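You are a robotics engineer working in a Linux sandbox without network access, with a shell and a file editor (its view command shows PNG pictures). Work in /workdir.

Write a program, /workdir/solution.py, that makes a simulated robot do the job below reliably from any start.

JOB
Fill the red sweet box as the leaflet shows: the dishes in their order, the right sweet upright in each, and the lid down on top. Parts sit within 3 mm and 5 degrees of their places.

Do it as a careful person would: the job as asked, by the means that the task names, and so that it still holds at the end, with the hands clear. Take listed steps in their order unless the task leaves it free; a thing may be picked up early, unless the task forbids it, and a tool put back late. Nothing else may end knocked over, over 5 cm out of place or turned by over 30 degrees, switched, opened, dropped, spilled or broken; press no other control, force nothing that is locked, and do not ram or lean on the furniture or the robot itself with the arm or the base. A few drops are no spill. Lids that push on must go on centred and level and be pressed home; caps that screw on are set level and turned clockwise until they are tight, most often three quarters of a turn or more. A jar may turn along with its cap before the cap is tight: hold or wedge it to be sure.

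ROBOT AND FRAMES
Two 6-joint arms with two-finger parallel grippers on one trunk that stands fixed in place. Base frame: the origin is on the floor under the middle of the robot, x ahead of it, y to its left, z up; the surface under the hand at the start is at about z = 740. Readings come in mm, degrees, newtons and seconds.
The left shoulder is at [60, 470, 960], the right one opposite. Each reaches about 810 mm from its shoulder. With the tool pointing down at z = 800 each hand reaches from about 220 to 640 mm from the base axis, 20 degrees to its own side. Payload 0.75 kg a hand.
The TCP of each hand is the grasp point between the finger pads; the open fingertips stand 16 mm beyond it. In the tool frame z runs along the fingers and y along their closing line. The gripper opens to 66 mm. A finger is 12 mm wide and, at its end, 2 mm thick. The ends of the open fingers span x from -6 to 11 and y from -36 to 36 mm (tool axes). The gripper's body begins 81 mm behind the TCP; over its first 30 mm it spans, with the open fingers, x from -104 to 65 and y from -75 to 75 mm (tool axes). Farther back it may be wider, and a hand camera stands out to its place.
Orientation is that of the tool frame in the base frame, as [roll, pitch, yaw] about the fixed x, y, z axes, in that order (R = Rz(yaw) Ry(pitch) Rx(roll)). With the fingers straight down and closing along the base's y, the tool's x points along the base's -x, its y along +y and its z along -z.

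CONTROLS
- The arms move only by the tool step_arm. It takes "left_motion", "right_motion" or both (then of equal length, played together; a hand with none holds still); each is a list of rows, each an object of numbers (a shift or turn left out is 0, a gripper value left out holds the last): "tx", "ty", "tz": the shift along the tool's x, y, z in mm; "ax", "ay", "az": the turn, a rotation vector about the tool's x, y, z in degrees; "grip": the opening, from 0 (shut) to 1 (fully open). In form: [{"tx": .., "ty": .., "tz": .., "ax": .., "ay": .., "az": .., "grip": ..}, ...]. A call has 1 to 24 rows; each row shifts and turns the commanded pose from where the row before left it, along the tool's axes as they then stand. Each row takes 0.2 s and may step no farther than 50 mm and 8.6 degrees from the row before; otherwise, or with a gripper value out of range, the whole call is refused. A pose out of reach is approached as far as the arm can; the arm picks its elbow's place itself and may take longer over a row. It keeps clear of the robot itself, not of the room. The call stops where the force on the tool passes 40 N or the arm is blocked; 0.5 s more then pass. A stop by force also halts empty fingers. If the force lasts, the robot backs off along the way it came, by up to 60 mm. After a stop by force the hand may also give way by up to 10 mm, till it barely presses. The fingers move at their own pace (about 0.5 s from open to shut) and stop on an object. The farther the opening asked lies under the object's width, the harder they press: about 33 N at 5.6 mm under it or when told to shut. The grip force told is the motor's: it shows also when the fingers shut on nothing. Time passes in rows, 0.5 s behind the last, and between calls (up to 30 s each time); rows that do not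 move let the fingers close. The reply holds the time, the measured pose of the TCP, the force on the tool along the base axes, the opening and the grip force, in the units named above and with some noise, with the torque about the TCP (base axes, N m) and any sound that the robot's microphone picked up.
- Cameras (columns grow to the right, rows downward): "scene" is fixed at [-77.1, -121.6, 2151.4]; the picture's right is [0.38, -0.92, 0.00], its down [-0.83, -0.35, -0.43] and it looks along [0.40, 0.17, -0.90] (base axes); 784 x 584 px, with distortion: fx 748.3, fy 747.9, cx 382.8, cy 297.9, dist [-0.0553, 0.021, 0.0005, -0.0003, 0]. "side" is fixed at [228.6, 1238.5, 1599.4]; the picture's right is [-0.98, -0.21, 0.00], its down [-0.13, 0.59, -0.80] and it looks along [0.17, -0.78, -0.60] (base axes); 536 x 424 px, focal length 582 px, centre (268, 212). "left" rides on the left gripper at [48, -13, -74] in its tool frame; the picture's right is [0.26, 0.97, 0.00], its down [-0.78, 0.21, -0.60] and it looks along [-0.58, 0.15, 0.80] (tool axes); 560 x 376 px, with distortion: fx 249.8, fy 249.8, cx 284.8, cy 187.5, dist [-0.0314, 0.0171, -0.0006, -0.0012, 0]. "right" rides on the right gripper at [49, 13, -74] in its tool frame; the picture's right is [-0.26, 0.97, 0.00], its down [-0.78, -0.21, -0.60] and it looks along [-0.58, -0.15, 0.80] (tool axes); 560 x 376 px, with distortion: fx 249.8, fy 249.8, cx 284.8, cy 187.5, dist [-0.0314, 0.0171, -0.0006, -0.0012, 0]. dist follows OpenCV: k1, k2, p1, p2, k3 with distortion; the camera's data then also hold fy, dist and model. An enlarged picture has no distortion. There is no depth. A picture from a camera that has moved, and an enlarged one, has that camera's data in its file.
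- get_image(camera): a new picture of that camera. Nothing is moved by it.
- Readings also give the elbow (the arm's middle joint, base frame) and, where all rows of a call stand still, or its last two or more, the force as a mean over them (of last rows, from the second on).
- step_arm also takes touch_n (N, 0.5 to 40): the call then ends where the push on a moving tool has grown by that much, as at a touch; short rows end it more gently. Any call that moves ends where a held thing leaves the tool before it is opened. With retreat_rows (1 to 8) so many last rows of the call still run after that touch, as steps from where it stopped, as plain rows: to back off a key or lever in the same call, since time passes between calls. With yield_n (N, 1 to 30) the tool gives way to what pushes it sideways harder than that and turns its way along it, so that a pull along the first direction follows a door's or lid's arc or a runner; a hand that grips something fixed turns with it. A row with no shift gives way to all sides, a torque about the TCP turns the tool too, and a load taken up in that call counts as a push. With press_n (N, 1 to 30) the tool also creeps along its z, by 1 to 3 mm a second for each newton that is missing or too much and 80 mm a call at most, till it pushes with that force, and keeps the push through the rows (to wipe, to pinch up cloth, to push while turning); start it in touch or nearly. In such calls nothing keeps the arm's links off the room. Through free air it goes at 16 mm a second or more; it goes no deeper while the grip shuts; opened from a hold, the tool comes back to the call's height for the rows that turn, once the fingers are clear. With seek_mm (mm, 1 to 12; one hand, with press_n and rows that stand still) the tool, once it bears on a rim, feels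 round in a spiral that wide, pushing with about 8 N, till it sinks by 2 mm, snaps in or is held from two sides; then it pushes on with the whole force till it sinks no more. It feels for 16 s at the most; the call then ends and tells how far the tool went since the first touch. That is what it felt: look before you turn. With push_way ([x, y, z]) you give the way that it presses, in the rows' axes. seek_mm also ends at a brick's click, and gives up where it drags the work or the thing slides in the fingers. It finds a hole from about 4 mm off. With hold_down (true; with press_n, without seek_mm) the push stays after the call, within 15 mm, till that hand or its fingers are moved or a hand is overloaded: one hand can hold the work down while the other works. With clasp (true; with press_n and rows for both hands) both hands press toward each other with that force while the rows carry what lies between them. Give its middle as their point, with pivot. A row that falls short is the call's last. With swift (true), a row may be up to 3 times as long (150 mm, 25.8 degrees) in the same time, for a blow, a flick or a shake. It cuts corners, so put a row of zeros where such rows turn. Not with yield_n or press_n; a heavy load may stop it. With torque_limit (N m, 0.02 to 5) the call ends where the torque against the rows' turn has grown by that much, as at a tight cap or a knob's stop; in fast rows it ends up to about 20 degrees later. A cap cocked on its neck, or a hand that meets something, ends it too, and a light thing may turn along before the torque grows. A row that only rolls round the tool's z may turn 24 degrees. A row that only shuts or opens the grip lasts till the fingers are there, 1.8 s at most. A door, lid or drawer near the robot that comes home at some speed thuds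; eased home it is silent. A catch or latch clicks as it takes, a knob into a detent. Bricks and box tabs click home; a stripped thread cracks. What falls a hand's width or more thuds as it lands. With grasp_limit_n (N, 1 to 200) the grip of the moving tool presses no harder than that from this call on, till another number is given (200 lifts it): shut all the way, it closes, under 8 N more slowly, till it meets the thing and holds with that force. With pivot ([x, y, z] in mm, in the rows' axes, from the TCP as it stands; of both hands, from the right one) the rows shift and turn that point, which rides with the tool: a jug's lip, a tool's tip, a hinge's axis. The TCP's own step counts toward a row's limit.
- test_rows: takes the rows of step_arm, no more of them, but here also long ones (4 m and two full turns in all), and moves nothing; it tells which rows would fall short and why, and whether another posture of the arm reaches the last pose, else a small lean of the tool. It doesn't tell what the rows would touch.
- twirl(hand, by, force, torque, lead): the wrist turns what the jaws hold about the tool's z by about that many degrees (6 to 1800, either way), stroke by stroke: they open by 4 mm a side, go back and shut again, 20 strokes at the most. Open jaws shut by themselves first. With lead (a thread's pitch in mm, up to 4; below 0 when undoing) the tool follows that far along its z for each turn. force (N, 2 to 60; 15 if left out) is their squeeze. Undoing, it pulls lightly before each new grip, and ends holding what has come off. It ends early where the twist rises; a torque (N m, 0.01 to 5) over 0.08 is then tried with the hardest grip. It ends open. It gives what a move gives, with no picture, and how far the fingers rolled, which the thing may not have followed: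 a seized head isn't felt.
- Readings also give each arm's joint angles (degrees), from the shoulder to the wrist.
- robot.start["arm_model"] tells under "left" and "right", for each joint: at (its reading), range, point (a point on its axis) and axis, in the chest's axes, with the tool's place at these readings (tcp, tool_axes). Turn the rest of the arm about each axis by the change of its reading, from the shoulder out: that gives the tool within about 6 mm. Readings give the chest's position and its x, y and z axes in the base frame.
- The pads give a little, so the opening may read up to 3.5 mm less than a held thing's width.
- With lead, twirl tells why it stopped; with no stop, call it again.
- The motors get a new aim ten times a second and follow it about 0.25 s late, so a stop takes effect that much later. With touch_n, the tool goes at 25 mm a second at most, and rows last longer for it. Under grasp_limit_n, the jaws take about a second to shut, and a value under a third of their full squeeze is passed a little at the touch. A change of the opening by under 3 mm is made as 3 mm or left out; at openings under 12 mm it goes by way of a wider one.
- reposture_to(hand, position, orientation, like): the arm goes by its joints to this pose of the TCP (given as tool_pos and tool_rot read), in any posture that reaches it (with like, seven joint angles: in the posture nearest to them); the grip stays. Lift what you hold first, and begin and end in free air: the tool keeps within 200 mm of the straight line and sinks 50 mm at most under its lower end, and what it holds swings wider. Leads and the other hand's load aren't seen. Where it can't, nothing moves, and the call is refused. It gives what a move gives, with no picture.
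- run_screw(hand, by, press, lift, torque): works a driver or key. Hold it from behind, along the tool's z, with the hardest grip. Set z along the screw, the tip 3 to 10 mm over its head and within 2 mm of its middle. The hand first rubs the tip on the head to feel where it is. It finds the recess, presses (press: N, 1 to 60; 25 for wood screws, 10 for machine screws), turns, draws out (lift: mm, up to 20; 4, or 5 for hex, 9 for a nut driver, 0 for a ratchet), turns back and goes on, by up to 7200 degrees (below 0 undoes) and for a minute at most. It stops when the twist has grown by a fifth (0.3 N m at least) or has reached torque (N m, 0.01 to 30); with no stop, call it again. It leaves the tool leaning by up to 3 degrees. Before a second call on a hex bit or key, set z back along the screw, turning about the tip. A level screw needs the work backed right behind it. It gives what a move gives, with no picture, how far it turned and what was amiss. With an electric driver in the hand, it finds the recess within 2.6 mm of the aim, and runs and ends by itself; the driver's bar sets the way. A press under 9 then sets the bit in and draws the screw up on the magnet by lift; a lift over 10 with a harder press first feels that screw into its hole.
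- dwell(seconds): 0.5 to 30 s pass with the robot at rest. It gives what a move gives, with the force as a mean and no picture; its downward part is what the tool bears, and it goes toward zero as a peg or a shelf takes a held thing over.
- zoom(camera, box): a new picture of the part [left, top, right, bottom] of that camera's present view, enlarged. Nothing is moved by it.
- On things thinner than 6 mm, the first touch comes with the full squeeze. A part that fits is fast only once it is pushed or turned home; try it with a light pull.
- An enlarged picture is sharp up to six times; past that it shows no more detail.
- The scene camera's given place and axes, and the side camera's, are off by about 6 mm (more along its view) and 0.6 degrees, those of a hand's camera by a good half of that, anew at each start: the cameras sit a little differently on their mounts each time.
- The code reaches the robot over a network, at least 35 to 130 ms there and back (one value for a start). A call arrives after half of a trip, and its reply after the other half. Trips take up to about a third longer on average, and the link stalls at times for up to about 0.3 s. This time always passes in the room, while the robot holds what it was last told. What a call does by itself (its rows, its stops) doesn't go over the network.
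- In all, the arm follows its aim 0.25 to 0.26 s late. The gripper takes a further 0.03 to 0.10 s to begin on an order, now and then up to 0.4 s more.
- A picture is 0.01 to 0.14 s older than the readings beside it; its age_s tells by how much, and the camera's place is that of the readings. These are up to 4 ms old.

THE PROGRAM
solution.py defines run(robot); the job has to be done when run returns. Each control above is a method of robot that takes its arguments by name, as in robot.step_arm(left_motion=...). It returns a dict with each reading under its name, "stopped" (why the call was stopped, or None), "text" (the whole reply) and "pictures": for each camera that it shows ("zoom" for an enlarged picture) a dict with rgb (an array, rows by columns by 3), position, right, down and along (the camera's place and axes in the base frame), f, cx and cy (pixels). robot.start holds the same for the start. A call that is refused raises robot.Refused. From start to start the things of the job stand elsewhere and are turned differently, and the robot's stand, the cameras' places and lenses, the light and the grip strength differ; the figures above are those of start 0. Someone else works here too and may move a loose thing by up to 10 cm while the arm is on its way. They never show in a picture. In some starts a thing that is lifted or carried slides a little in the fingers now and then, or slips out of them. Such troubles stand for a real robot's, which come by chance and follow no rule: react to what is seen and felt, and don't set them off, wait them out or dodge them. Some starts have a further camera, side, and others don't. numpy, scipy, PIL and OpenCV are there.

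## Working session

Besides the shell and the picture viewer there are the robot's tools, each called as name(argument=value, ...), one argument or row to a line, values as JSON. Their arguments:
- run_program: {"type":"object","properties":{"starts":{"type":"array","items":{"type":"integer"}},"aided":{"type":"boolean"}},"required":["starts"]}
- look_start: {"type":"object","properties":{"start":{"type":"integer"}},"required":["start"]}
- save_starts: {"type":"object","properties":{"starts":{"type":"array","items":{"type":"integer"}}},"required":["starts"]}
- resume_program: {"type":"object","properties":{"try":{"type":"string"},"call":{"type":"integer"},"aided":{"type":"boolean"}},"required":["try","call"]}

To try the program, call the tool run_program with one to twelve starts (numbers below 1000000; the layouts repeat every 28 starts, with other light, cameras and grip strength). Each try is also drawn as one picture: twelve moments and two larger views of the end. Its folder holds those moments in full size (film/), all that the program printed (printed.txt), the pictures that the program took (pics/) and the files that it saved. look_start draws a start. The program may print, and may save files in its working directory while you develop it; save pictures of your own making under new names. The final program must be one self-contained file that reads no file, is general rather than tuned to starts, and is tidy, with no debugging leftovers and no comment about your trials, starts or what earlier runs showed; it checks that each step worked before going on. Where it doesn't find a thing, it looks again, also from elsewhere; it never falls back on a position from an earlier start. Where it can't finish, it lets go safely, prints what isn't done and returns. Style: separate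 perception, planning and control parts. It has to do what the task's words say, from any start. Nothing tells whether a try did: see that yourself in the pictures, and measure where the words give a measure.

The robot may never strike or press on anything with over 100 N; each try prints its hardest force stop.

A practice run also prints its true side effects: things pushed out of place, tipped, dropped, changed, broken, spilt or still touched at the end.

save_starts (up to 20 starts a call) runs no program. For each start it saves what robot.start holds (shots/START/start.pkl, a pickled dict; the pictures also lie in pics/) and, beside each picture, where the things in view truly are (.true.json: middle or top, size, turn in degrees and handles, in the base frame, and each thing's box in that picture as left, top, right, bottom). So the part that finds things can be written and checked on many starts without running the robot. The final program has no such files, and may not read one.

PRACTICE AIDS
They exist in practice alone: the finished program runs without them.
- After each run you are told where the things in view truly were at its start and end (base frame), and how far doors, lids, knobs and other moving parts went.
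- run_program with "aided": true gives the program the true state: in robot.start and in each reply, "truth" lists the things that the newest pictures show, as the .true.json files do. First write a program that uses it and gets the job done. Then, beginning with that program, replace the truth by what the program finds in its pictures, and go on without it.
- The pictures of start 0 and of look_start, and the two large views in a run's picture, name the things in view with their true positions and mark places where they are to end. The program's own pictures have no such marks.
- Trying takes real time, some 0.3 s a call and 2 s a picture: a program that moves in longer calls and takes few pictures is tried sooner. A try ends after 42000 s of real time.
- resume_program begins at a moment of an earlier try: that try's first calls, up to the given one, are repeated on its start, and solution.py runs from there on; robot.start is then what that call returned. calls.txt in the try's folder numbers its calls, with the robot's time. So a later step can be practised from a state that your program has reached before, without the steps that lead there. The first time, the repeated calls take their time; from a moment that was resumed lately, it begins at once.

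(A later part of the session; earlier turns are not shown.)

run_program(
  starts=[15,17,10,13,16,18],
  aided=true,
)

```text
start 15: the program ran to its end; ended at 1188 s after 824 calls; force stops 0; side effects: none; picture: runs/017_start15/film.png
truly, at the start (base frame, mm): lacquer sweet box middle [492.0, 3.0, 748.0], turned -96.0 degrees; white centre dish middle [345.0, 121.0, 753.0], turned 11.0 degrees; pink fan dish middle [560.0, 417.0, 753.0], turned -114.0 degrees; yellow fan dish middle [392.0, 247.0, 753.0], turned -108.0 degrees; green fan dish middle [618.0, 248.0, 753.0], turned -81.0 degrees; blue fan dish middle [429.0, 374.0, 753.0], turned 59.0 degrees; orange fan dish middle [507.0, 212.0, 753.0], turned -99.0 degrees; purple fan dish middle [743.0, 341.0, 753.0], turned -127.0 degrees; small mooncake middle [337.0, -548.0, 749.0], turned -172.0 degrees; green tea cake middle [287.0, -42.0, 753.0], turned 147.0 degrees; taro cake middle [251.0, -229.0, 749.0], turned -100.0 degrees; red foil sweet middle [286.0, 20.0, 750.0], turned 33.0 degrees; sesame ball middle [311.0, -252.0, 759.0], turned 140.0 degrees; almond cake middle [331.0, -307.0, 753.0], turned -82.0 degrees; peach bun middle [315.0, -162.0, 760.0], turned 132.0 degrees; sweet box lid middle [473.0, -288.0, 770.0], turned -96.0 degrees
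truly, at the end (base frame, mm): lacquer sweet box middle [439.0, 125.0, 748.0], turned -97.0 degrees; white centre dish middle [439.0, 126.0, 758.0], turned 83.0 degrees; pink fan dish middle [501.0, 117.0, 758.0], turned -97.0 degrees; yellow fan dish middle [477.0, 174.0, 758.0], turned -37.0 degrees; green fan dish middle [414.0, 183.0, 758.0], turned 23.0 degrees; blue fan dish middle [377.0, 132.0, 758.0], turned 83.0 degrees; orange fan dish middle [402.0, 74.0, 758.0], turned 143.0 degrees; purple fan dish middle [463.0, 69.0, 758.0], turned -157.0 degrees; small mooncake middle [439.0, 126.0, 758.0], turned -68.0 degrees; green tea cake middle [500.0, 118.0, 758.0], turned -167.0 degrees; taro cake middle [476.0, 174.0, 758.0], turned -122.0 degrees; red foil sweet middle [414.0, 182.0, 759.0], turned 11.0 degrees; sesame ball middle [377.0, 133.0, 762.0], turned -170.0 degrees; almond cake middle [402.0, 74.0, 757.0], turned -13.0 degrees; peach bun middle [463.0, 68.0, 763.0], turned 140.0 degrees; sweet box lid middle [440.0, 126.0, 779.0], turned -97.0 degrees
The box is filled and shut.

start 17: the program ran to its end; ended at 1217 s after 869 calls; force stops 0; side effects: none; picture: runs/017_start17/film.png
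truly, at the start (base frame, mm): lacquer sweet box middle [531.0, -30.0, 748.0], turned -104.0 degrees; white centre dish middle [362.0, 105.0, 753.0], turned -90.0 degrees; pink fan dish middle [562.0, 338.0, 753.0], turned -110.0 degrees; yellow fan dish middle [409.0, 261.0, 753.0], turned 6.0 degrees; green fan dish middle [635.0, 209.0, 753.0], turned -88.0 degrees; blue fan dish middle [435.0, 399.0, 753.0], turned -101.0 degrees; orange fan dish middle [528.0, 180.0, 753.0], turned -103.0 degrees; purple fan dish middle [754.0, 347.0, 753.0], turned 25.0 degrees; small mooncake middle [308.0, -281.0, 755.0], turned -51.0 degrees; green tea cake middle [271.0, -376.0, 753.0], turned -7.0 degrees; taro cake middle [428.0, -542.0, 749.0], turned -23.0 degrees; red foil sweet middle [377.0, 1.0, 756.0], turned -100.0 degrees; sesame ball middle [321.0, -198.0, 759.0], turned -113.0 degrees; almond cake middle [256.0, -497.0, 748.0], turned 68.0 degrees; peach bun middle [270.0, -113.0, 754.0], turned -85.0 degrees; sweet box lid middle [485.0, -314.0, 770.0], turned -96.0 degrees
truly, at the end (base frame, mm): lacquer sweet box middle [489.0, 196.0, 748.0], turned -106.0 degrees; white centre dish middle [489.0, 196.0, 758.0], turned -105.0 degrees; pink fan dish middle [550.0, 179.0, 758.0], turned -106.0 degrees; yellow fan dish middle [534.0, 239.0, 758.0], turned -46.0 degrees; green fan dish middle [473.0, 257.0, 758.0], turned 14.0 degrees; blue fan dish middle [430.0, 213.0, 758.0], turned 74.0 degrees; orange fan dish middle [444.0, 153.0, 758.0], turned 134.0 degrees; purple fan dish middle [504.0, 136.0, 758.0], turned -167.0 degrees; small mooncake middle [489.0, 196.0, 758.0], turned 48.0 degrees; green tea cake middle [550.0, 178.0, 758.0], turned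 -31.0 degrees; taro cake middle [534.0, 239.0, 758.0], turned 80.0 degrees; red foil sweet middle [472.0, 257.0, 759.0], turned -57.0 degrees; sesame ball middle [429.0, 213.0, 762.0], turned -62.0 degrees; almond cake middle [445.0, 153.0, 757.0], turned 164.0 degrees; peach bun middle [505.0, 137.0, 763.0], turned -102.0 degrees; sweet box lid middle [489.0, 195.0, 779.0], turned -46.0 degrees
The box is filled and shut.

start 10: the program ran to its end; ended at 1100 s after 797 calls; force stops 0; side effects: none; picture: runs/017_start10/film.png
truly, at the start (base frame, mm): lacquer sweet box middle [512.0, 103.0, 748.0], turned -90.0 degrees; white centre dish middle [301.0, 288.0, 753.0], turned 101.0 degrees; pink fan dish middle [439.0, 428.0, 753.0], turned -83.0 degrees; yellow fan dish middle [326.0, 414.0, 753.0], turned 177.0 degrees; green fan dish middle [587.0, 320.0, 753.0], turned -77.0 degrees; blue fan dish middle [382.0, 556.0, 753.0], turned -171.0 degrees; orange fan dish middle [421.0, 305.0, 753.0], turned -93.0 degrees; purple fan dish middle [526.0, 530.0, 753.0], turned -94.0 degrees; small mooncake middle [349.0, -192.0, 753.0], turned -159.0 degrees; green tea cake middle [338.0, 212.0, 749.0], turned -35.0 degrees; taro cake middle [361.0, -295.0, 753.0], turned 110.0 degrees; red foil sweet middle [298.0, 151.0, 750.0], turned 107.0 degrees; sesame ball middle [324.0, -135.0, 753.0], turned -131.0 degrees; almond cake middle [513.0, -234.0, 748.0], turned 38.0 degrees; peach bun middle [320.0, -54.0, 754.0], turned -117.0 degrees; sweet box lid middle [662.0, -146.0, 770.0], turned -175.0 degrees
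truly, at the end (base frame, mm): lacquer sweet box middle [491.0, 156.0, 748.0], turned -90.0 degrees; white centre dish middle [491.0, 156.0, 758.0], turned 30.0 degrees; pink fan dish middle [553.0, 156.0, 758.0], turned -90.0 degrees; yellow fan dish middle [522.0, 209.0, 758.0], turned -31.0 degrees; green fan dish middle [460.0, 210.0, 758.0], turned 29.0 degrees; blue fan dish middle [429.0, 156.0, 758.0], turned 90.0 degrees; orange fan dish middle [458.0, 102.0, 758.0], turned 150.0 degrees; purple fan dish middle [521.0, 102.0, 758.0], turned -150.0 degrees; small mooncake middle [492.0, 156.0, 758.0], turned -169.0 degrees; green tea cake middle [553.0, 157.0, 758.0], turned -50.0 degrees; taro cake middle [522.0, 210.0, 758.0], turned 101.0 degrees; red foil sweet middle [460.0, 210.0, 759.0], turned 123.0 degrees; sesame ball middle [429.0, 156.0, 762.0], turned -78.0 degrees; almond cake middle [458.0, 102.0, 757.0], turned 23.0 degrees; peach bun middle [522.0, 102.0, 763.0], turned -110.0 degrees; sweet box lid middle [491.0, 156.0, 779.0], turned -90.0 degrees
The box is filled and shut.

start 13: the program ran to its end; ended at 1095 s after 799 calls; force stops 0; side effects: none; picture: runs/017_start13/film.png
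truly, at the start (base frame, mm): lacquer sweet box middle [513.0, 82.0, 748.0], turned -87.0 degrees; white centre dish middle [308.0, 173.0, 753.0], turned -93.0 degrees; pink fan dish middle [484.0, 442.0, 753.0], turned -103.0 degrees; yellow fan dish middle [329.0, 292.0, 753.0], turned -70.0 degrees; green fan dish middle [539.0, 305.0, 753.0], turned -96.0 degrees; blue fan dish middle [361.0, 433.0, 753.0], turned -45.0 degrees; orange fan dish middle [445.0, 293.0, 753.0], turned -91.0 degrees; purple fan dish middle [647.0, 417.0, 753.0], turned -69.0 degrees; small mooncake middle [361.0, -273.0, 755.0], turned 107.0 degrees; green tea cake middle [303.0, -120.0, 752.0], turned -47.0 degrees; taro cake middle [435.0, -448.0, 749.0], turned 49.0 degrees; red foil sweet middle [292.0, 69.0, 753.0], turned -154.0 degrees; sesame ball middle [365.0, -87.0, 759.0], turned 91.0 degrees; almond cake middle [515.0, -421.0, 748.0], turned -70.0 degrees; peach bun middle [363.0, -214.0, 760.0], turned 168.0 degrees; sweet box lid middle [577.0, -207.0, 770.0], turned -84.0 degrees
truly, at the end (base frame, mm): lacquer sweet box middle [467.0, 121.0, 748.0], turned -87.0 degrees; white centre dish middle [467.0, 121.0, 758.0], turned -87.0 degrees; pink fan dish middle [529.0, 124.0, 758.0], turned -88.0 degrees; yellow fan dish middle [495.0, 177.0, 758.0], turned -27.0 degrees; green fan dish middle [433.0, 173.0, 758.0], turned 33.0 degrees; blue fan dish middle [405.0, 118.0, 758.0], turned 93.0 degrees; orange fan dish middle [439.0, 65.0, 758.0], turned 153.0 degrees; purple fan dish middle [500.0, 68.0, 758.0], turned -147.0 degrees; small mooncake middle [467.0, 120.0, 758.0], turned 164.0 degrees; green tea cake middle [530.0, 124.0, 758.0], turned -23.0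 degrees; taro cake middle [495.0, 176.0, 758.0], turned 127.0 degrees; red foil sweet middle [434.0, 174.0, 759.0], turned -121.0 degrees; sesame ball middle [405.0, 118.0, 762.0], turned 125.0 degrees; almond cake middle [439.0, 64.0, 757.0], turned -69.0 degrees; peach bun middle [500.0, 67.0, 763.0], turned -159.0 degrees; sweet box lid middle [467.0, 122.0, 779.0], turned -87.0 degrees
The box is filled and shut.

start 16: the program ran to its end; ended at 1269 s after 868 calls; force stops 0; side effects: none; picture: runs/017_start16/film.png
truly, at the start (base frame, mm): lacquer sweet box middle [525.0, 22.0, 748.0], turned -88.0 degrees; white centre dish middle [346.0, 136.0, 753.0], turned -84.0 degrees; pink fan dish middle [495.0, 482.0, 753.0], turned -114.0 degrees; yellow fan dish middle [388.0, 255.0, 753.0], turned -75.0 degrees; green fan dish middle [605.0, 262.0, 753.0], turned -98.0 degrees; blue fan dish middle [378.0, 424.0, 753.0], turned -102.0 degrees; orange fan dish middle [484.0, 226.0, 753.0], turned -93.0 degrees; purple fan dish middle [725.0, 356.0, 753.0], turned -21.0 degrees; small mooncake middle [376.0, -413.0, 754.0], turned -21.0 degrees; green tea cake middle [377.0, -57.0, 755.0], turned -170.0 degrees; taro cake middle [359.0, -185.0, 755.0], turned 49.0 degrees; red foil sweet middle [371.0, 41.0, 756.0], turned -6.0 degrees; sesame ball middle [286.0, -174.0, 753.0], turned 122.0 degrees; almond cake middle [372.0, -291.0, 754.0], turned -12.0 degrees; peach bun middle [378.0, -121.0, 760.0], turned -63.0 degrees; sweet box lid middle [556.0, -280.0, 770.0], turned -89.0 degrees
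truly, at the end (base frame, mm): lacquer sweet box middle [469.0, 159.0, 748.0], turned -89.0 degrees; white centre dish middle [469.0, 159.0, 758.0], turned -29.0 degrees; pink fan dish middle [531.0, 160.0, 758.0], turned -89.0 degrees; yellow fan dish middle [498.0, 214.0, 758.0], turned -29.0 degrees; green fan dish middle [436.0, 212.0, 758.0], turned 30.0 degrees; blue fan dish middle [407.0, 158.0, 758.0], turned 91.0 degrees; orange fan dish middle [437.0, 104.0, 758.0], turned 151.0 degrees; purple fan dish middle [500.0, 106.0, 758.0], turned -149.0 degrees; small mooncake middle [470.0, 159.0, 758.0], turned 93.0 degrees; green tea cake middle [531.0, 159.0, 758.0], turned -103.0 degrees; taro cake middle [498.0, 213.0, 758.0], turned 27.0 degrees; red foil sweet middle [436.0, 213.0, 759.0], turned 33.0 degrees; sesame ball middle [407.0, 157.0, 762.0], turned 169.0 degrees; almond cake middle [438.0, 104.0, 757.0], turned -58.0 degrees; peach bun middle [501.0, 105.0, 763.0], turned -79.0 degrees; sweet box lid middle [469.0, 158.0, 779.0], turned -30.0 degrees
The box is filled and shut.

start 18: the program ran to its end; ended at 1014 s after 711 calls; force stops 0; side effects: none; picture: runs/017_start18/film.png
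truly, at the start (base frame, mm): lacquer sweet box middle [516.0, 48.0, 748.0], turned -72.0 degrees; white centre dish middle [295.0, 148.0, 753.0], turned -164.0 degrees; pink fan dish middle [434.0, 472.0, 753.0], turned -162.0 degrees; yellow fan dish middle [302.0, 251.0, 753.0], turned -81.0 degrees; green fan dish middle [544.0, 304.0, 753.0], turned 102.0 degrees; blue fan dish middle [295.0, 378.0, 753.0], turned -73.0 degrees; orange fan dish middle [455.0, 247.0, 753.0], turned -65.0 degrees; purple fan dish middle [629.0, 450.0, 753.0], turned 125.0 degrees; small mooncake middle [376.0, -218.0, 755.0], turned -79.0 degrees; green tea cake middle [340.0, -27.0, 755.0], turned -79.0 degrees; taro cake middle [320.0, -90.0, 754.0], turned 162.0 degrees; red foil sweet middle [363.0, 38.0, 754.0], turned 155.0 degrees; sesame ball middle [320.0, -166.0, 753.0], turned 72.0 degrees; almond cake middle [382.0, -374.0, 754.0], turned -125.0 degrees; peach bun middle [406.0, -156.0, 757.0], turned 43.0 degrees; sweet box lid middle [574.0, -217.0, 770.0], turned -74.0 degrees
truly, at the end (base frame, mm): lacquer sweet box middle [450.0, 143.0, 748.0], turned -72.0 degrees; white centre dish middle [450.0, 142.0, 758.0], turned -132.0 degrees; pink fan dish middle [510.0, 160.0, 758.0], turned -72.0 degrees; yellow fan dish middle [464.0, 203.0, 758.0], turned -13.0 degrees; green fan dish middle [404.0, 186.0, 758.0], turned 48.0 degrees; blue fan dish middle [390.0, 124.0, 758.0], turned 107.0 degrees; orange fan dish middle [437.0, 81.0, 758.0], turned 168.0 degrees; purple fan dish middle [495.0, 99.0, 758.0], turned -132.0 degrees; small mooncake middle [450.0, 142.0, 758.0], turned -2.0 degrees; green tea cake middle [509.0, 160.0, 758.0], turned -48.0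 degrees; taro cake middle [463.0, 203.0, 758.0], turned 178.0 degrees; red foil sweet middle [403.0, 186.0, 759.0], turned -178.0 degrees; sesame ball middle [390.0, 124.0, 762.0], turned 97.0 degrees; almond cake middle [437.0, 80.0, 757.0], turned -146.0 degrees; peach bun middle [496.0, 99.0, 763.0], turned 105.0 degrees; sweet box lid middle [450.0, 143.0, 779.0], turned -72.0 degrees
The box is filled and shut.
```

```bash
cd /workdir && ls && wc -l src/*.py && cat dev/build.sh dev/lg.sh && ls runs 2>/dev/null | tail
```

```text
__pycache__
dev
pics
runs
shots
solution.py
src
start0
   116 src/a_geometry.py
   339 src/b_parts.py
    73 src/c_kinematics.py
   234 src/d_vision.py
   299 src/e_world.py
   408 src/f_eyes.py
   346 src/g_planning.py
   122 src/h_control.py
   232 src/i_skills.py
   196 src/j_job.py
  2365 total
#!/bin/bash
cd /workdir; if [ "$1" = final ]; then cat src/*.py > solution.py; else cat src/*.py $1 dev/debug.py > solution.py; fi; python -m py_compile solution.py && wc -l solution.py
#!/bin/bash
# lg.sh run [from to]: summary, or all lines within a time window
f=$(ls -d /workdir/runs/$1* | head -1)/log.txt
if [ -z "$2" ]; then grep -E "PICK|AXIS|HUNT|EXAMINED|AUDIT|PLACED|SLID|SURVEY.*missing \[[^]]|SETBACK|END|!!|Error|File" $f; else awk -v a=$2 -v b=$3 '$1+0>=a && $1+0<=b' $f; fi | sed -E "s/array//; s/ +/ /g; s/\.0([],])/\1/g; s/[()']//g" | uniq -f2 | cut -c1-200
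016_start17
016_start2
016_start8
016_start9
017_start10
017_start13
017_start15
017_start16
017_start17
017_start18
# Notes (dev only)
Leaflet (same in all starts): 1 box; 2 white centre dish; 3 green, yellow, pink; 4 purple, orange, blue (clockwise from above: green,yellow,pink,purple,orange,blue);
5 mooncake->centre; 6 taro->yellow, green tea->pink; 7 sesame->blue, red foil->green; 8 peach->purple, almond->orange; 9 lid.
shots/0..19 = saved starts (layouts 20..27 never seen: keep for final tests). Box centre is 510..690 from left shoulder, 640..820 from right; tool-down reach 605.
Arm = ViperX/ALOHA2 (upper 300+60 offset, fore 300, wrist->TCP 200); dev/base.py has fk/ik + experiment helper X. Calls start from last COMMANDED pose.
Joint hysteresis (q-qcmd, deg): q1 +-.36, q2 .7+-.8, q3 -.25+-.55, q4..6 +-.25; decaying dither (8 rows) gives ~0.8mm sigma. runs/004_start0 has close-ups (*.png+*.pkl).
Keep prints short (run_program replies are long). Sim runs about real time.
```

```bash
cd /workdir && cat src/a_geometry.py src/b_parts.py src/c_kinematics.py
```

```text
import collections
import functools
import itertools

import cv2
import numpy as np
from scipy.spatial.transform import Rotation

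# ======================================================================================
# Geometry (mm and degrees; a pose is a 4 x 4 matrix, a twist is [shift, rotation vector])
# ======================================================================================

UP = np.array([0.0, 0.0, 1.0])
norm = np.linalg.norm


def unit(v):
    v = np.asarray(v, float)
    return v / np.maximum(norm(v, axis=-1, keepdims=True), 1e-12)


def turn(vector):
    return Rotation.from_rotvec(np.asarray(vector, float), degrees=True).as_matrix()


def turn_vector(rotation):
    return Rotation.from_matrix(rotation).as_rotvec(degrees=True)


def about(axis, angle):
    """Rotation about the x (0), y (1) or z (2) axis; several angles give several."""
    c, s = np.cos(np.radians(angle)), np.sin(np.radians(angle))
    i, j = (axis + 1) % 3, (axis + 2) % 3
    rotation = np.zeros((*np.shape(angle), 3, 3))
    for row, column, value in ((axis, axis, 1), (i, i, c), (i, j, -s), (j, i, s), (j, j, c)):
        rotation[..., row, column] = value
    return rotation


def pose(position=(0, 0, 0), rotation=None):
    result = np.eye(4)
    result[:3, 3] = position
    if rotation is not None:
        result[:3, :3] = rotation
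    return result


def inverse(p):
    return pose(-p[:3, :3].T @ p[:3, 3], p[:3, :3].T)


def apply(p, points):
    """Points carried by a pose, or by each of several poses."""
    turned = np.asarray(points, float) @ np.swapaxes(p[..., :3, :3], -1, -2)
    return turned + (p[:3, 3] if p.ndim == 2 else p[..., None, :3, 3])


def shifted(p, shift):
    result = p.copy()
    result[..., :3, 3] += shift
    return result


def twisted(p, twist):
    """The pose shifted, and turned about its own origin, along its parent's axes."""
    return pose(p[:3, 3] + twist[:3], turn(twist[3:]) @ p[:3, :3])


def twist_between(a, b):
    return np.r_[b[:3, 3] - a[:3, 3], turn_vector(b[:3, :3] @ a[:3, :3].T)]


def yaw_of(p):
    return np.degrees(np.arctan2(p[1, 0] - p[0, 1], p[0, 0] + p[1, 1]))


def tilt_of(p):
    return np.degrees(np.arccos(np.clip(p[2, 2], -1, 1)))


def wrap(angle, period=360.0):
    return (angle + period / 2) % period - period / 2


def heading(angle):
    return np.array([np.cos(np.radians(angle)), np.sin(np.radians(angle)), 0.0])


def leaning(axis):
    """The least rotation that turns the vertical into this direction."""
    return turn(unit(np.cross(UP, axis) + (1e-9, 0, 0)) * np.degrees(np.arccos(np.clip(axis[2], -1, 1))))


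def sphere_points(count):
    heights = np.linspace(1, -1, count)
    return np.array([heading(137.5 * i) * np.sqrt(1 - z * z) + UP * z for i, z in enumerate(heights)])


def cross_matrix(v):
    return np.array([[0, -v[2], v[1]], [v[2], 0, -v[0]], [-v[1], v[0], 0.0]])


def square_root(cov):
    values, vectors = np.linalg.eigh(cov)
    return vectors * np.sqrt(np.maximum(values, 0))


def both_axes(rotation):
    return np.kron(np.eye(2), rotation)


def carry_twist(origin, target):
    """Matrix that restates a twist about one point as the same motion about another."""
    matrix = np.eye(6)
    matrix[:3, 3:] = -cross_matrix(np.radians(np.asarray(target) - origin))
    return matrix


# ======================================================================================
# The parts of the kit and the leaflet's recipe
# ======================================================================================

TABLE_Z = 740.0
FANS = ("green", "yellow", "pink", "purple", "orange", "blue")  # clockwise from above
DISHES = ("white",) + FANS
DISH_OF = {"mooncake": "white", "taro": "yellow", "tea": "pink", "sesame": "blue",
           "foil": "green", "peach": "purple", "almond": "orange"}
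SWEETS = tuple(DISH_OF)
STEPS = DISHES + SWEETS + ("lid",)
BALLS = ("sesame", "foil", "peach")

SLOT_RADIUS = 62.4
BOX_FLOOR = 5.0
BOX_FLANGE = 8.8
DISH_FLOOR = 3.7
DISH_WALL = 3.2
BOARD_TOP = 6.0
KNOB_RADIUS = 12.0
KNOB_MIDDLE = 49.0
PINCH = np.array([3.2, 0.0, 14.0])  # where the fingers meet first, in the tool frame

# An edge shows in outline only (o) or always (=); it may be brighter outside (+) or inside (-, ~).
MARKS = {"o": (0, 0.0), "=": (1, 0.0), "+": (1, 0.75), "-": (1, -0.75), "~": (1, -0.35)}


class Outline:
    """A convex polygon, given by the directions and distances of its sides."""

    def __init__(self, directions, distances):
        self.normals = np.array([heading(a) for a in directions])
        self.distances = np.zeros(len(self.normals)) + distances

    def corners(self, inset=0.0, z=0.0):
        n, d = self.normals[:, :2], self.distances - inset
        return np.array([[*np.linalg.solve([n[i - 1], n[i]], [d[i - 1], d[i]]), z]
                         for i in range(len(n))])

    def sides(self, points):
        return points @ self.normals.T - self.distances

    def distance(self, points):
        return self.sides(points).max(-1)


def hexagon(apothem):
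    return Outline(range(30, 360, 60), apothem)


def circle(radius):
    return Outline(range(0, 360, 30), radius)


def rectangle(x0, x1, y0, y1):
    return Outline((0, 90, 180, 270), (x1, y1, -x0, -y0))


class Edges:
    """Short straight pieces of edge. The sign tells how surely the side to a piece's right,
    seen from above, is the brighter (above zero) or the darker one."""

    def __init__(self, ends, signs=0.0):
        self.ends = np.reshape(ends, (-1, 2, 3))
        self.signs = np.zeros(len(self.ends)) + signs
        self.middles = self.ends.mean(1)

    @classmethod
    def joined(cls, parts):
        return cls(np.vstack([part.ends for part in parts]), np.hstack([part.signs for part in parts]))

    def __len__(self):
        return len(self.ends)

    def __getitem__(self, choice):
        return Edges(self.ends[choice], self.signs[choice])

    def moved(self, place):
        return Edges(apply(place, self.ends), self.signs)


class Shape:
    """Faces that hide things, edge pieces that show in pictures, prisms that are in the way."""

    symmetry = 360.0  # the turn that leaves it the same; 0 for round things
    waist = 0.0       # height of its origin over its base
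    lean = 0.0        # how it stands on the table
    piece = 9.0       # length of its edge pieces
    fewest = 1        # how many of them even a short edge has
    roughness = 0.45  # how far its true edges stray from them

    def __init__(self):
        self.faces = np.zeros((0, 3, 3))
        self.pieces = np.zeros((0, 4, 3))  # the two ends, the normals of the two faces
        self.marks = np.zeros((0, 2))      # whether it always shows, its sign
        self.prisms = []                   # outline, top, thickness of the wall

    @property
    def outline(self):
        return self.prisms[0][0]

    @property
    def top(self):
        return self.prisms[0][1]

    def radius(self):
        return norm(self.outline.corners(), axis=1).max()

    def rim(self):
        """Points round its base."""
        corners = self.outline.corners(z=-self.waist)
        shares = np.arange(0, 1, min(1, 20 / self.radius))[:, None, None]
        return (corners * shares + np.roll(corners, 1, 0) * (1 - shares)).reshape(-1, 3)

    def surface(self):
        """Points strewn evenly over its faces."""
        random = np.random.default_rng(0)
        areas = norm(np.cross(*np.diff(self.faces, axis=1).swapaxes(0, 1)), axis=1)
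        faces = random.choice(self.faces, 300, p=areas / areas.sum())
        return np.einsum("nk,nkj->nj", random.dirichlet((1, 1, 1), len(faces)), faces)

    def add_edge(self, a, b, normals, mark):
        points = np.linspace(a, b, 1 + max(self.fewest, round(norm(b - a) / self.piece)))
        self.pieces = np.r_[self.pieces, [(*ends, *normals) for ends in itertools.pairwise(points)]]
        self.marks = np.r_[self.marks, [MARKS[mark]] * (len(points) - 1)]

    def add_bands(self, rings, marks, closed=True, capped=True, corners=False):
        """Joins rings of points by faces; each ring has a mark, or a dot if it never shows."""
        rings = np.array(rings, float)
        count = rings.shape[1]
        sides = range(count if closed else count - 1)
        normals = np.zeros((len(rings) + 1, count, 3))
        normals[0], normals[-1] = -UP, UP if capped else -UP
        faces = []
        for j, i in itertools.product(range(len(rings) - 1), sides):
            (a, b), (d, c) = rings[j:j + 2, [i, (i + 1) % count]]
            normals[j + 1, i] = unit(np.cross(c - a, d - b))
            faces += [(a, b, c), (a, c, d)]
        if capped:
            faces += [rings[j, [0, i, i + 1]] for j in (0, -1) for i in range(1, count - 1)]
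        self.faces = np.r_[self.faces, faces]
        for (j, mark), i in itertools.product(enumerate(marks), sides):
            if mark != ".":
                self.add_edge(*rings[j, [i, (i + 1) % count]], normals[j:j + 2, i], mark)
        for i in sides if corners else ():
            self.add_edge(*rings[-2:, i], normals[-2, [i - 1, i]], "o")

    def edges(self, eye):
        """The edge pieces that face the eye."""
        one, other = np.einsum("nkj,nj->kn", self.pieces[:, 2:], eye - self.pieces[:, 0]) > 0
        return Edges(self.pieces[:, :2], self.marks[:, 1])[(one != other) | (one & (self.marks[:, 0] > 0))]

    def distance(self, points):
        """Distance of points from the shape, below zero inside it."""
        result = np.inf
        for outline, top, wall in self.prisms:
            side = outline.distance(points)
            up = np.maximum(points[..., 2] - top, -self.waist - points[..., 2])
            side = np.maximum(side, -side - wall)
            outside = np.hypot(np.maximum(side, 0), np.maximum(up, 0))
            result = np.minimum(result, outside + np.minimum(np.maximum(side, up), 0))
        return result

    def standing(self, x, y, yaw=0.0):
        return pose((x, y, TABLE_Z + self.waist), about(2, yaw) @ about(1, -self.lean))


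class Box(Shape):
    symmetry = 60.0

    def __init__(self):
        super().__init__()
        profile = ((101, 0), (101.2, BOX_FLANGE), (96.3, BOX_FLANGE), (96.3, 15), (95.2, 16),
                   (93, 16), (92.1, 15), (92.3, 4.5))
        self.add_bands([hexagon(a).corners(z=z) for a, z in profile], "o=.=o+++")
        hub, rim = hexagon(31).corners(), hexagon(93).corners()
        rib = ((1.6, 4.5), (1.6, 8.45), (0, 11), (-1.6, 8.45), (-1.6, 4.5))
        for i in range(6):
            for ends in (np.array([hub[i - 1], hub[i]]), np.array([hub[i], rim[i]])):
                across = unit(np.cross(ends[1] - ends[0], UP))
                self.add_bands([ends + across * w + UP * z for w, z in rib], ".-o+.", False, False)
        self.prisms = [(hexagon(96.5), 16, 4.2), (hexagon(101), BOX_FLANGE, 8),
                       (hexagon(101), BOX_FLOOR, np.inf)]


class Dish(Shape):
    def __init__(self, outline, symmetry):
        super().__init__()
        self.symmetry = symmetry
        profile = ((1.5, 0), (0.2, 1.5), (0, 25.2), (DISH_WALL, 25.2), (3.0, 5.6), (4.85, 3.4))
        self.add_bands([outline.corners(inset, z) for inset, z in profile], "..~+==")
        self.prisms = [(outline, 25.6, DISH_WALL), (outline, DISH_FLOOR, np.inf)]


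class Lid(Shape):
    symmetry = 60.0

    def __init__(self):
        super().__init__()
        profile = ((101, 0), (101, 35.6), (99, 37.9), (81.3, 37.9), (78, 37.9), (78, 35.9))
        self.add_bands([hexagon(a).corners(z=z) for a, z in profile], "ooo==.", capped=False)
        spoke = ((1.85, 35.9), (1.85, 37.4), (-1.85, 37.4), (-1.85, 35.9))
        for angle in range(0, 360, 60):
            ends, across = np.outer((20, 86), heading(angle)), heading(angle - 90)
            self.add_bands([ends + across * w + UP * z for w, z in spoke], "oooo", False, False)
        self.add_bands([circle(r).corners(z=z) for r, z in ((16, 36), (KNOB_RADIUS, 60))], "..")
        self.prisms = [(hexagon(101), 37.9, np.inf), (circle(KNOB_RADIUS), KNOB_MIDDLE + KNOB_RADIUS, np.inf)]


class Sheet(Shape):
    piece = 20.0
    fewest = 8

    def __init__(self, outline, top, lean=0.0):
        super().__init__()
        self.lean = lean
        self.add_bands([outline.corners(z=z) for z in (0, top)], "o=")
        self.prisms = [(outline, top, np.inf)]


class Sweet(Shape):
    """A round sweet; its origin lies at the height where it is gripped."""

    symmetry = 0.0
    roughness = 0.7
    OUTLINE_PIECES = 24

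    def __init__(self, profile, waist):
        super().__init__()
        self.waist, self.foot = waist, profile[0][0]
        self.width = 2 * max(r for r, _ in profile)
        self.skin = np.array([heading(a) * r + UP * (z - waist)
                              for r, z in profile for a in range(0, 360, 10)])
        self.add_bands([circle(r).corners(1.2, z - waist) for r, z in profile], "." * len(profile))
        self.prisms = [(circle(self.width / 2), profile[-1][1] - waist, np.inf)]

    def lying(self, position, rotation):
        return pose((*position[:2], TABLE_Z - (self.skin @ rotation[2]).min()), rotation)

    def edges(self, eye):
        along = unit(-eye)
        right = unit(np.cross(along, (0.31, 0.95, 0.0)))
        rays = self.skin - eye
        flat = rays @ np.c_[right, np.cross(along, right)] / (rays @ along)[:, None]
        hull = cv2.convexHull((flat * norm(eye)).astype(np.float32), returnPoints=False)[:, 0]
        hull = np.r_[hull, hull[0]]
        run = np.r_[0, np.cumsum(norm(np.diff(flat[hull], axis=0), axis=1))]
        marks = np.linspace(0, run[-1], self.OUTLINE_PIECES + 1)
        points = np.array([np.interp(marks, run, c) for c in self.skin[hull].T]).T
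        return Edges.joined([Edges(np.stack([points[:-1], points[1:]], 1)), super().edges(eye)])


class Cake(Sweet):
    """A drum with two rings moulded into its top."""

    def __init__(self, radius, height):
        profile = ((radius - 0.3, 0), (radius, height - 2.2), (0.72 * radius, height - 0.8))
        super().__init__(profile, height / 2)
        for share, count in ((0.71, 10), (0.31, 6)):
            ring = [heading(a) * share * radius + UP * self.top for a in np.linspace(0, 360, count + 1)]
            for a, b in itertools.pairwise(ring):
                self.add_edge(a, b, (UP, UP), "=")


class Ball(Sweet):
    """A dome, whose own colour covers one share of it below a border and another above."""

    def __init__(self, profile, waist, border, shares):
        super().__init__(profile, waist)
        heights = self.skin[:, 2] + waist - border
        self.zones = list(zip((self.skin[heights < 0.1], self.skin[heights > -0.1]), shares))


class Fingers(Shape):
    """The two fingers in the tool frame, drawn fatter by a margin."""

    SECTIONS = ((-27, 30, 3, 24, -66), (-27, 30, 3, 24, -50),
                (-13, 14.8, 2.45, 13.5, -16), (-1.8, 8.3, -0.4, 1.4, 16))
    HULL = ((-27, 30, 3, 39, -50), SECTIONS[-1])

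    def __init__(self, opening, margin=0.0):
        super().__init__()
        for side in (-1, 1):
            rings = []
            for x0, x1, y0, y1, z in self.SECTIONS + margin * np.array([-1, 1, -1, 1, 1]):
                y0, y1 = side * (opening / 2 + y0), side * (opening / 2 + y1)
                rings.append([(x0, y0, z), (x1, y0, z), (x1, y1, z), (x0, y1, z)][::side])
            self.add_bands(rings, "...o", corners=True)


FAN_DISH = Dish(Outline((90, 210, 270, 330), (29.1, 28.95, 29.1, 28.95)), 360.0)
SHAPES = {
    "box": Box(),
    "lid": Lid(),
    "board": Sheet(rectangle(-27.5, 27.5, -230, 230), BOARD_TOP),
    "leaflet": Sheet(rectangle(3, 300, -210, 210), 1.0, lean=58.0),
    "white": Dish(hexagon(28.95), 60.0),
    **{colour: FAN_DISH for colour in FANS},
    "mooncake": Cake(16.6, 19),
    "taro": Cake(15.6, 18),
    "tea": Cake(15.7, 18),
    "almond": Cake(15.7, 17),
    "sesame": Ball([(np.sqrt(225 - (z - 11.3) ** 2), z) for z in (0, 3, 6, 9, 13, 17, 20, 23, 25, 26)],
                   11.3, 6.0, (0.97, 0.72)),
    "foil": Ball(((13.2, 0), (14.6, 1.8), (14.5, 11.8), (10, 17.5), (2, 20)), 9.0, 1.8, (0.6, 0.6)),
    "peach": Ball(((12, 0), (16, 9.4), (14.6, 15.6), (9.4, 21.8), (1.5, 28)), 10.5, 9.4, (0.05, 0.95)),
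}
WORK_AREA = (170.0, 890.0, -660.0, 800.0)


def table_spots(step):
    """A grid of points over the work area."""
    x0, x1, y0, y1 = WORK_AREA
    return np.mgrid[x0:x1:step, y0:y1:step, TABLE_Z:TABLE_Z + 1].T[0]


def slot_pose(slot):
    """Where a fan dish sits in the box; the slots count clockwise."""
    angle = 90 - 60 * slot
    return pose(heading(angle) * SLOT_RADIUS + UP * BOX_FLOOR, about(2, angle - 90))


def resting_sweet(sweet, position, board):
    """How a sweet rests there: on the table, on the board or leaning on the board's edge."""
    sides = SHAPES["board"].outline.sides(apply(inverse(board), position))
    beyond = sides.max()
    if beyond < 1.5 or beyond > sweet.foot + 0.5:
        return shifted(sweet.standing(*position[:2]), UP * BOARD_TOP * (beyond < 1.5))
    outward = board[:3, :3] @ SHAPES["board"].outline.normals[sides.argmax()]
    tilt = 0.0
    for _ in range(5):
        tilt = np.arctan2(BOARD_TOP, beyond - sweet.waist * np.sin(tilt) + sweet.foot * np.cos(tilt))
    height = TABLE_Z + sweet.foot * np.sin(tilt) + sweet.waist * np.cos(tilt)
    return pose((*position[:2], height), turn(np.degrees(tilt) * np.cross(UP, outward)))


# ======================================================================================
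# Kinematics of the arms
# ======================================================================================

HANDS = ("left", "right")
SHOULDER = {"left": np.array([60.0, 470.0, 960.0]), "right": np.array([60.0, -470.0, 960.0])}
DECK_FRONT, DECK_TOP, PEDESTAL_RADIUS = 180.0, 825.0, 130.0
JOINT_STOPS = ((-116.0, -76.0, 24.0, -106.0, 8.0, -174.5), (116.0, 69.5, 170.0, 106.0, 123.0, 174.5))
JOINT_LOW = np.array([-110.0, -70.0, 30.0, -100.0, 16.0, -171.0])  # the range that plans keep to
JOINT_HIGH = np.array([110.0, 67.5, 165.0, 100.0, 118.0, 171.0])
UPPER_ARM = np.array([60.0, 0.0, 300.0])
CRANK = np.degrees(np.arctan2(UPPER_ARM[0], UPPER_ARM[2]))
FOREARM = 300.0
TOOL = pose((199.5, 0.0, 0.0), about(1, 90))
LINKS = (((0, 0, 0), 2, 0), ((0, 0, 0), 1, 0), (UPPER_ARM, 1, -90),  # offset, axis, zero
         ((FOREARM, 0, 0), 0, 0), ((0, 0, 0), 1, 0), ((0, 0, 0), 0, 0))


def forward(joints):
    """The tool's pose from the shoulder, and a point and the axis of each joint."""
    place, points, axes = np.eye(4), [], []
    for (offset, axis, zero), angle in zip(LINKS, joints):
        place = place @ pose(offset, about(axis, angle + zero))
        points.append(place[:3, 3])
        axes.append(place[:3, axis])
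    return place @ TOOL, np.array(points), np.array(axes)


def joint_slopes(tool, points, axes):
    """The tool's twist for a degree of each joint."""
    return np.c_[np.radians(np.cross(axes, tool[:3, 3] - points)), axes].T


def backward(tool):
    """The joints for a pose (or several) from the shoulder; too far, the arm is straight."""
    x, y, z = (tool[..., :3, 3] - tool[..., :3, 2] * TOOL[0, 3]).T
    upper, span = norm(UPPER_ARM), np.sqrt(x * x + y * y + z * z)
    cosines = ((upper ** 2 + span ** 2 - FOREARM ** 2) / (2 * upper * span),
               (FOREARM ** 2 + span ** 2 - upper ** 2) / (2 * FOREARM * span))
    at_shoulder, at_wrist = np.degrees(np.arccos(np.clip(cosines, -1, 1)))
    waist, rise = np.degrees(np.arctan2((y, z), (x, np.hypot(x, y))))
    forearm = about(2, waist) @ about(1, at_wrist - rise)
    w = (TOOL[:3, :3] @ np.swapaxes(tool[..., :3, :3], -1, -2) @ forearm).T
    wrist = np.degrees(np.arctan2((w[1, 0], np.hypot(w[0, 1], w[0, 2]), w[0, 1]),
                                  (-w[2, 0], w[0, 0], w[0, 2])))
    return np.array([waist, 90 - rise - at_shoulder - CRANK, at_shoulder + at_wrist + CRANK, *wrist]).T


def gravity_torques(joints):
    """What the arm's own weight does to each joint, in N m."""
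    _, shoulder, elbow, roll, bend, _ = np.radians(joints).T
    level, steep = np.sin(shoulder + elbow), -np.cos(shoulder + elbow)
    at_elbow = 3.4 * level + 0.63 * (level * np.cos(bend) - steep * np.cos(roll) * np.sin(bend))
    return np.array([0 * roll, at_elbow + 6.1 * np.sin(shoulder + np.radians(CRANK)), at_elbow,
                     -0.63 * level * np.sin(roll) * np.sin(bend),
                     0.63 * (level * np.cos(roll) * np.cos(bend) - steep * np.sin(bend)), 0 * roll]).T


def beyond_robot(points):
    """How far points are from the robot's deck and from the pedestals of its arms."""
    pedestals = [norm((points - shoulder)[..., :2], axis=-1) - PEDESTAL_RADIUS for shoulder in SHOULDER.values()]
    return np.min([np.maximum(points[..., 0] - DECK_FRONT, points[..., 2] - DECK_TOP), *pedestals], axis=0)


def told_tool_pose(readings, hand):
    roll, pitch, yaw = readings[hand + "_tool_rot"]
    return pose(readings[hand + "_tool_pos"], about(2, yaw) @ about(1, pitch) @ about(0, roll))


def told_joints(readings, hand):
    return backward(shifted(told_tool_pose(readings, hand), -SHOULDER[hand]))
```

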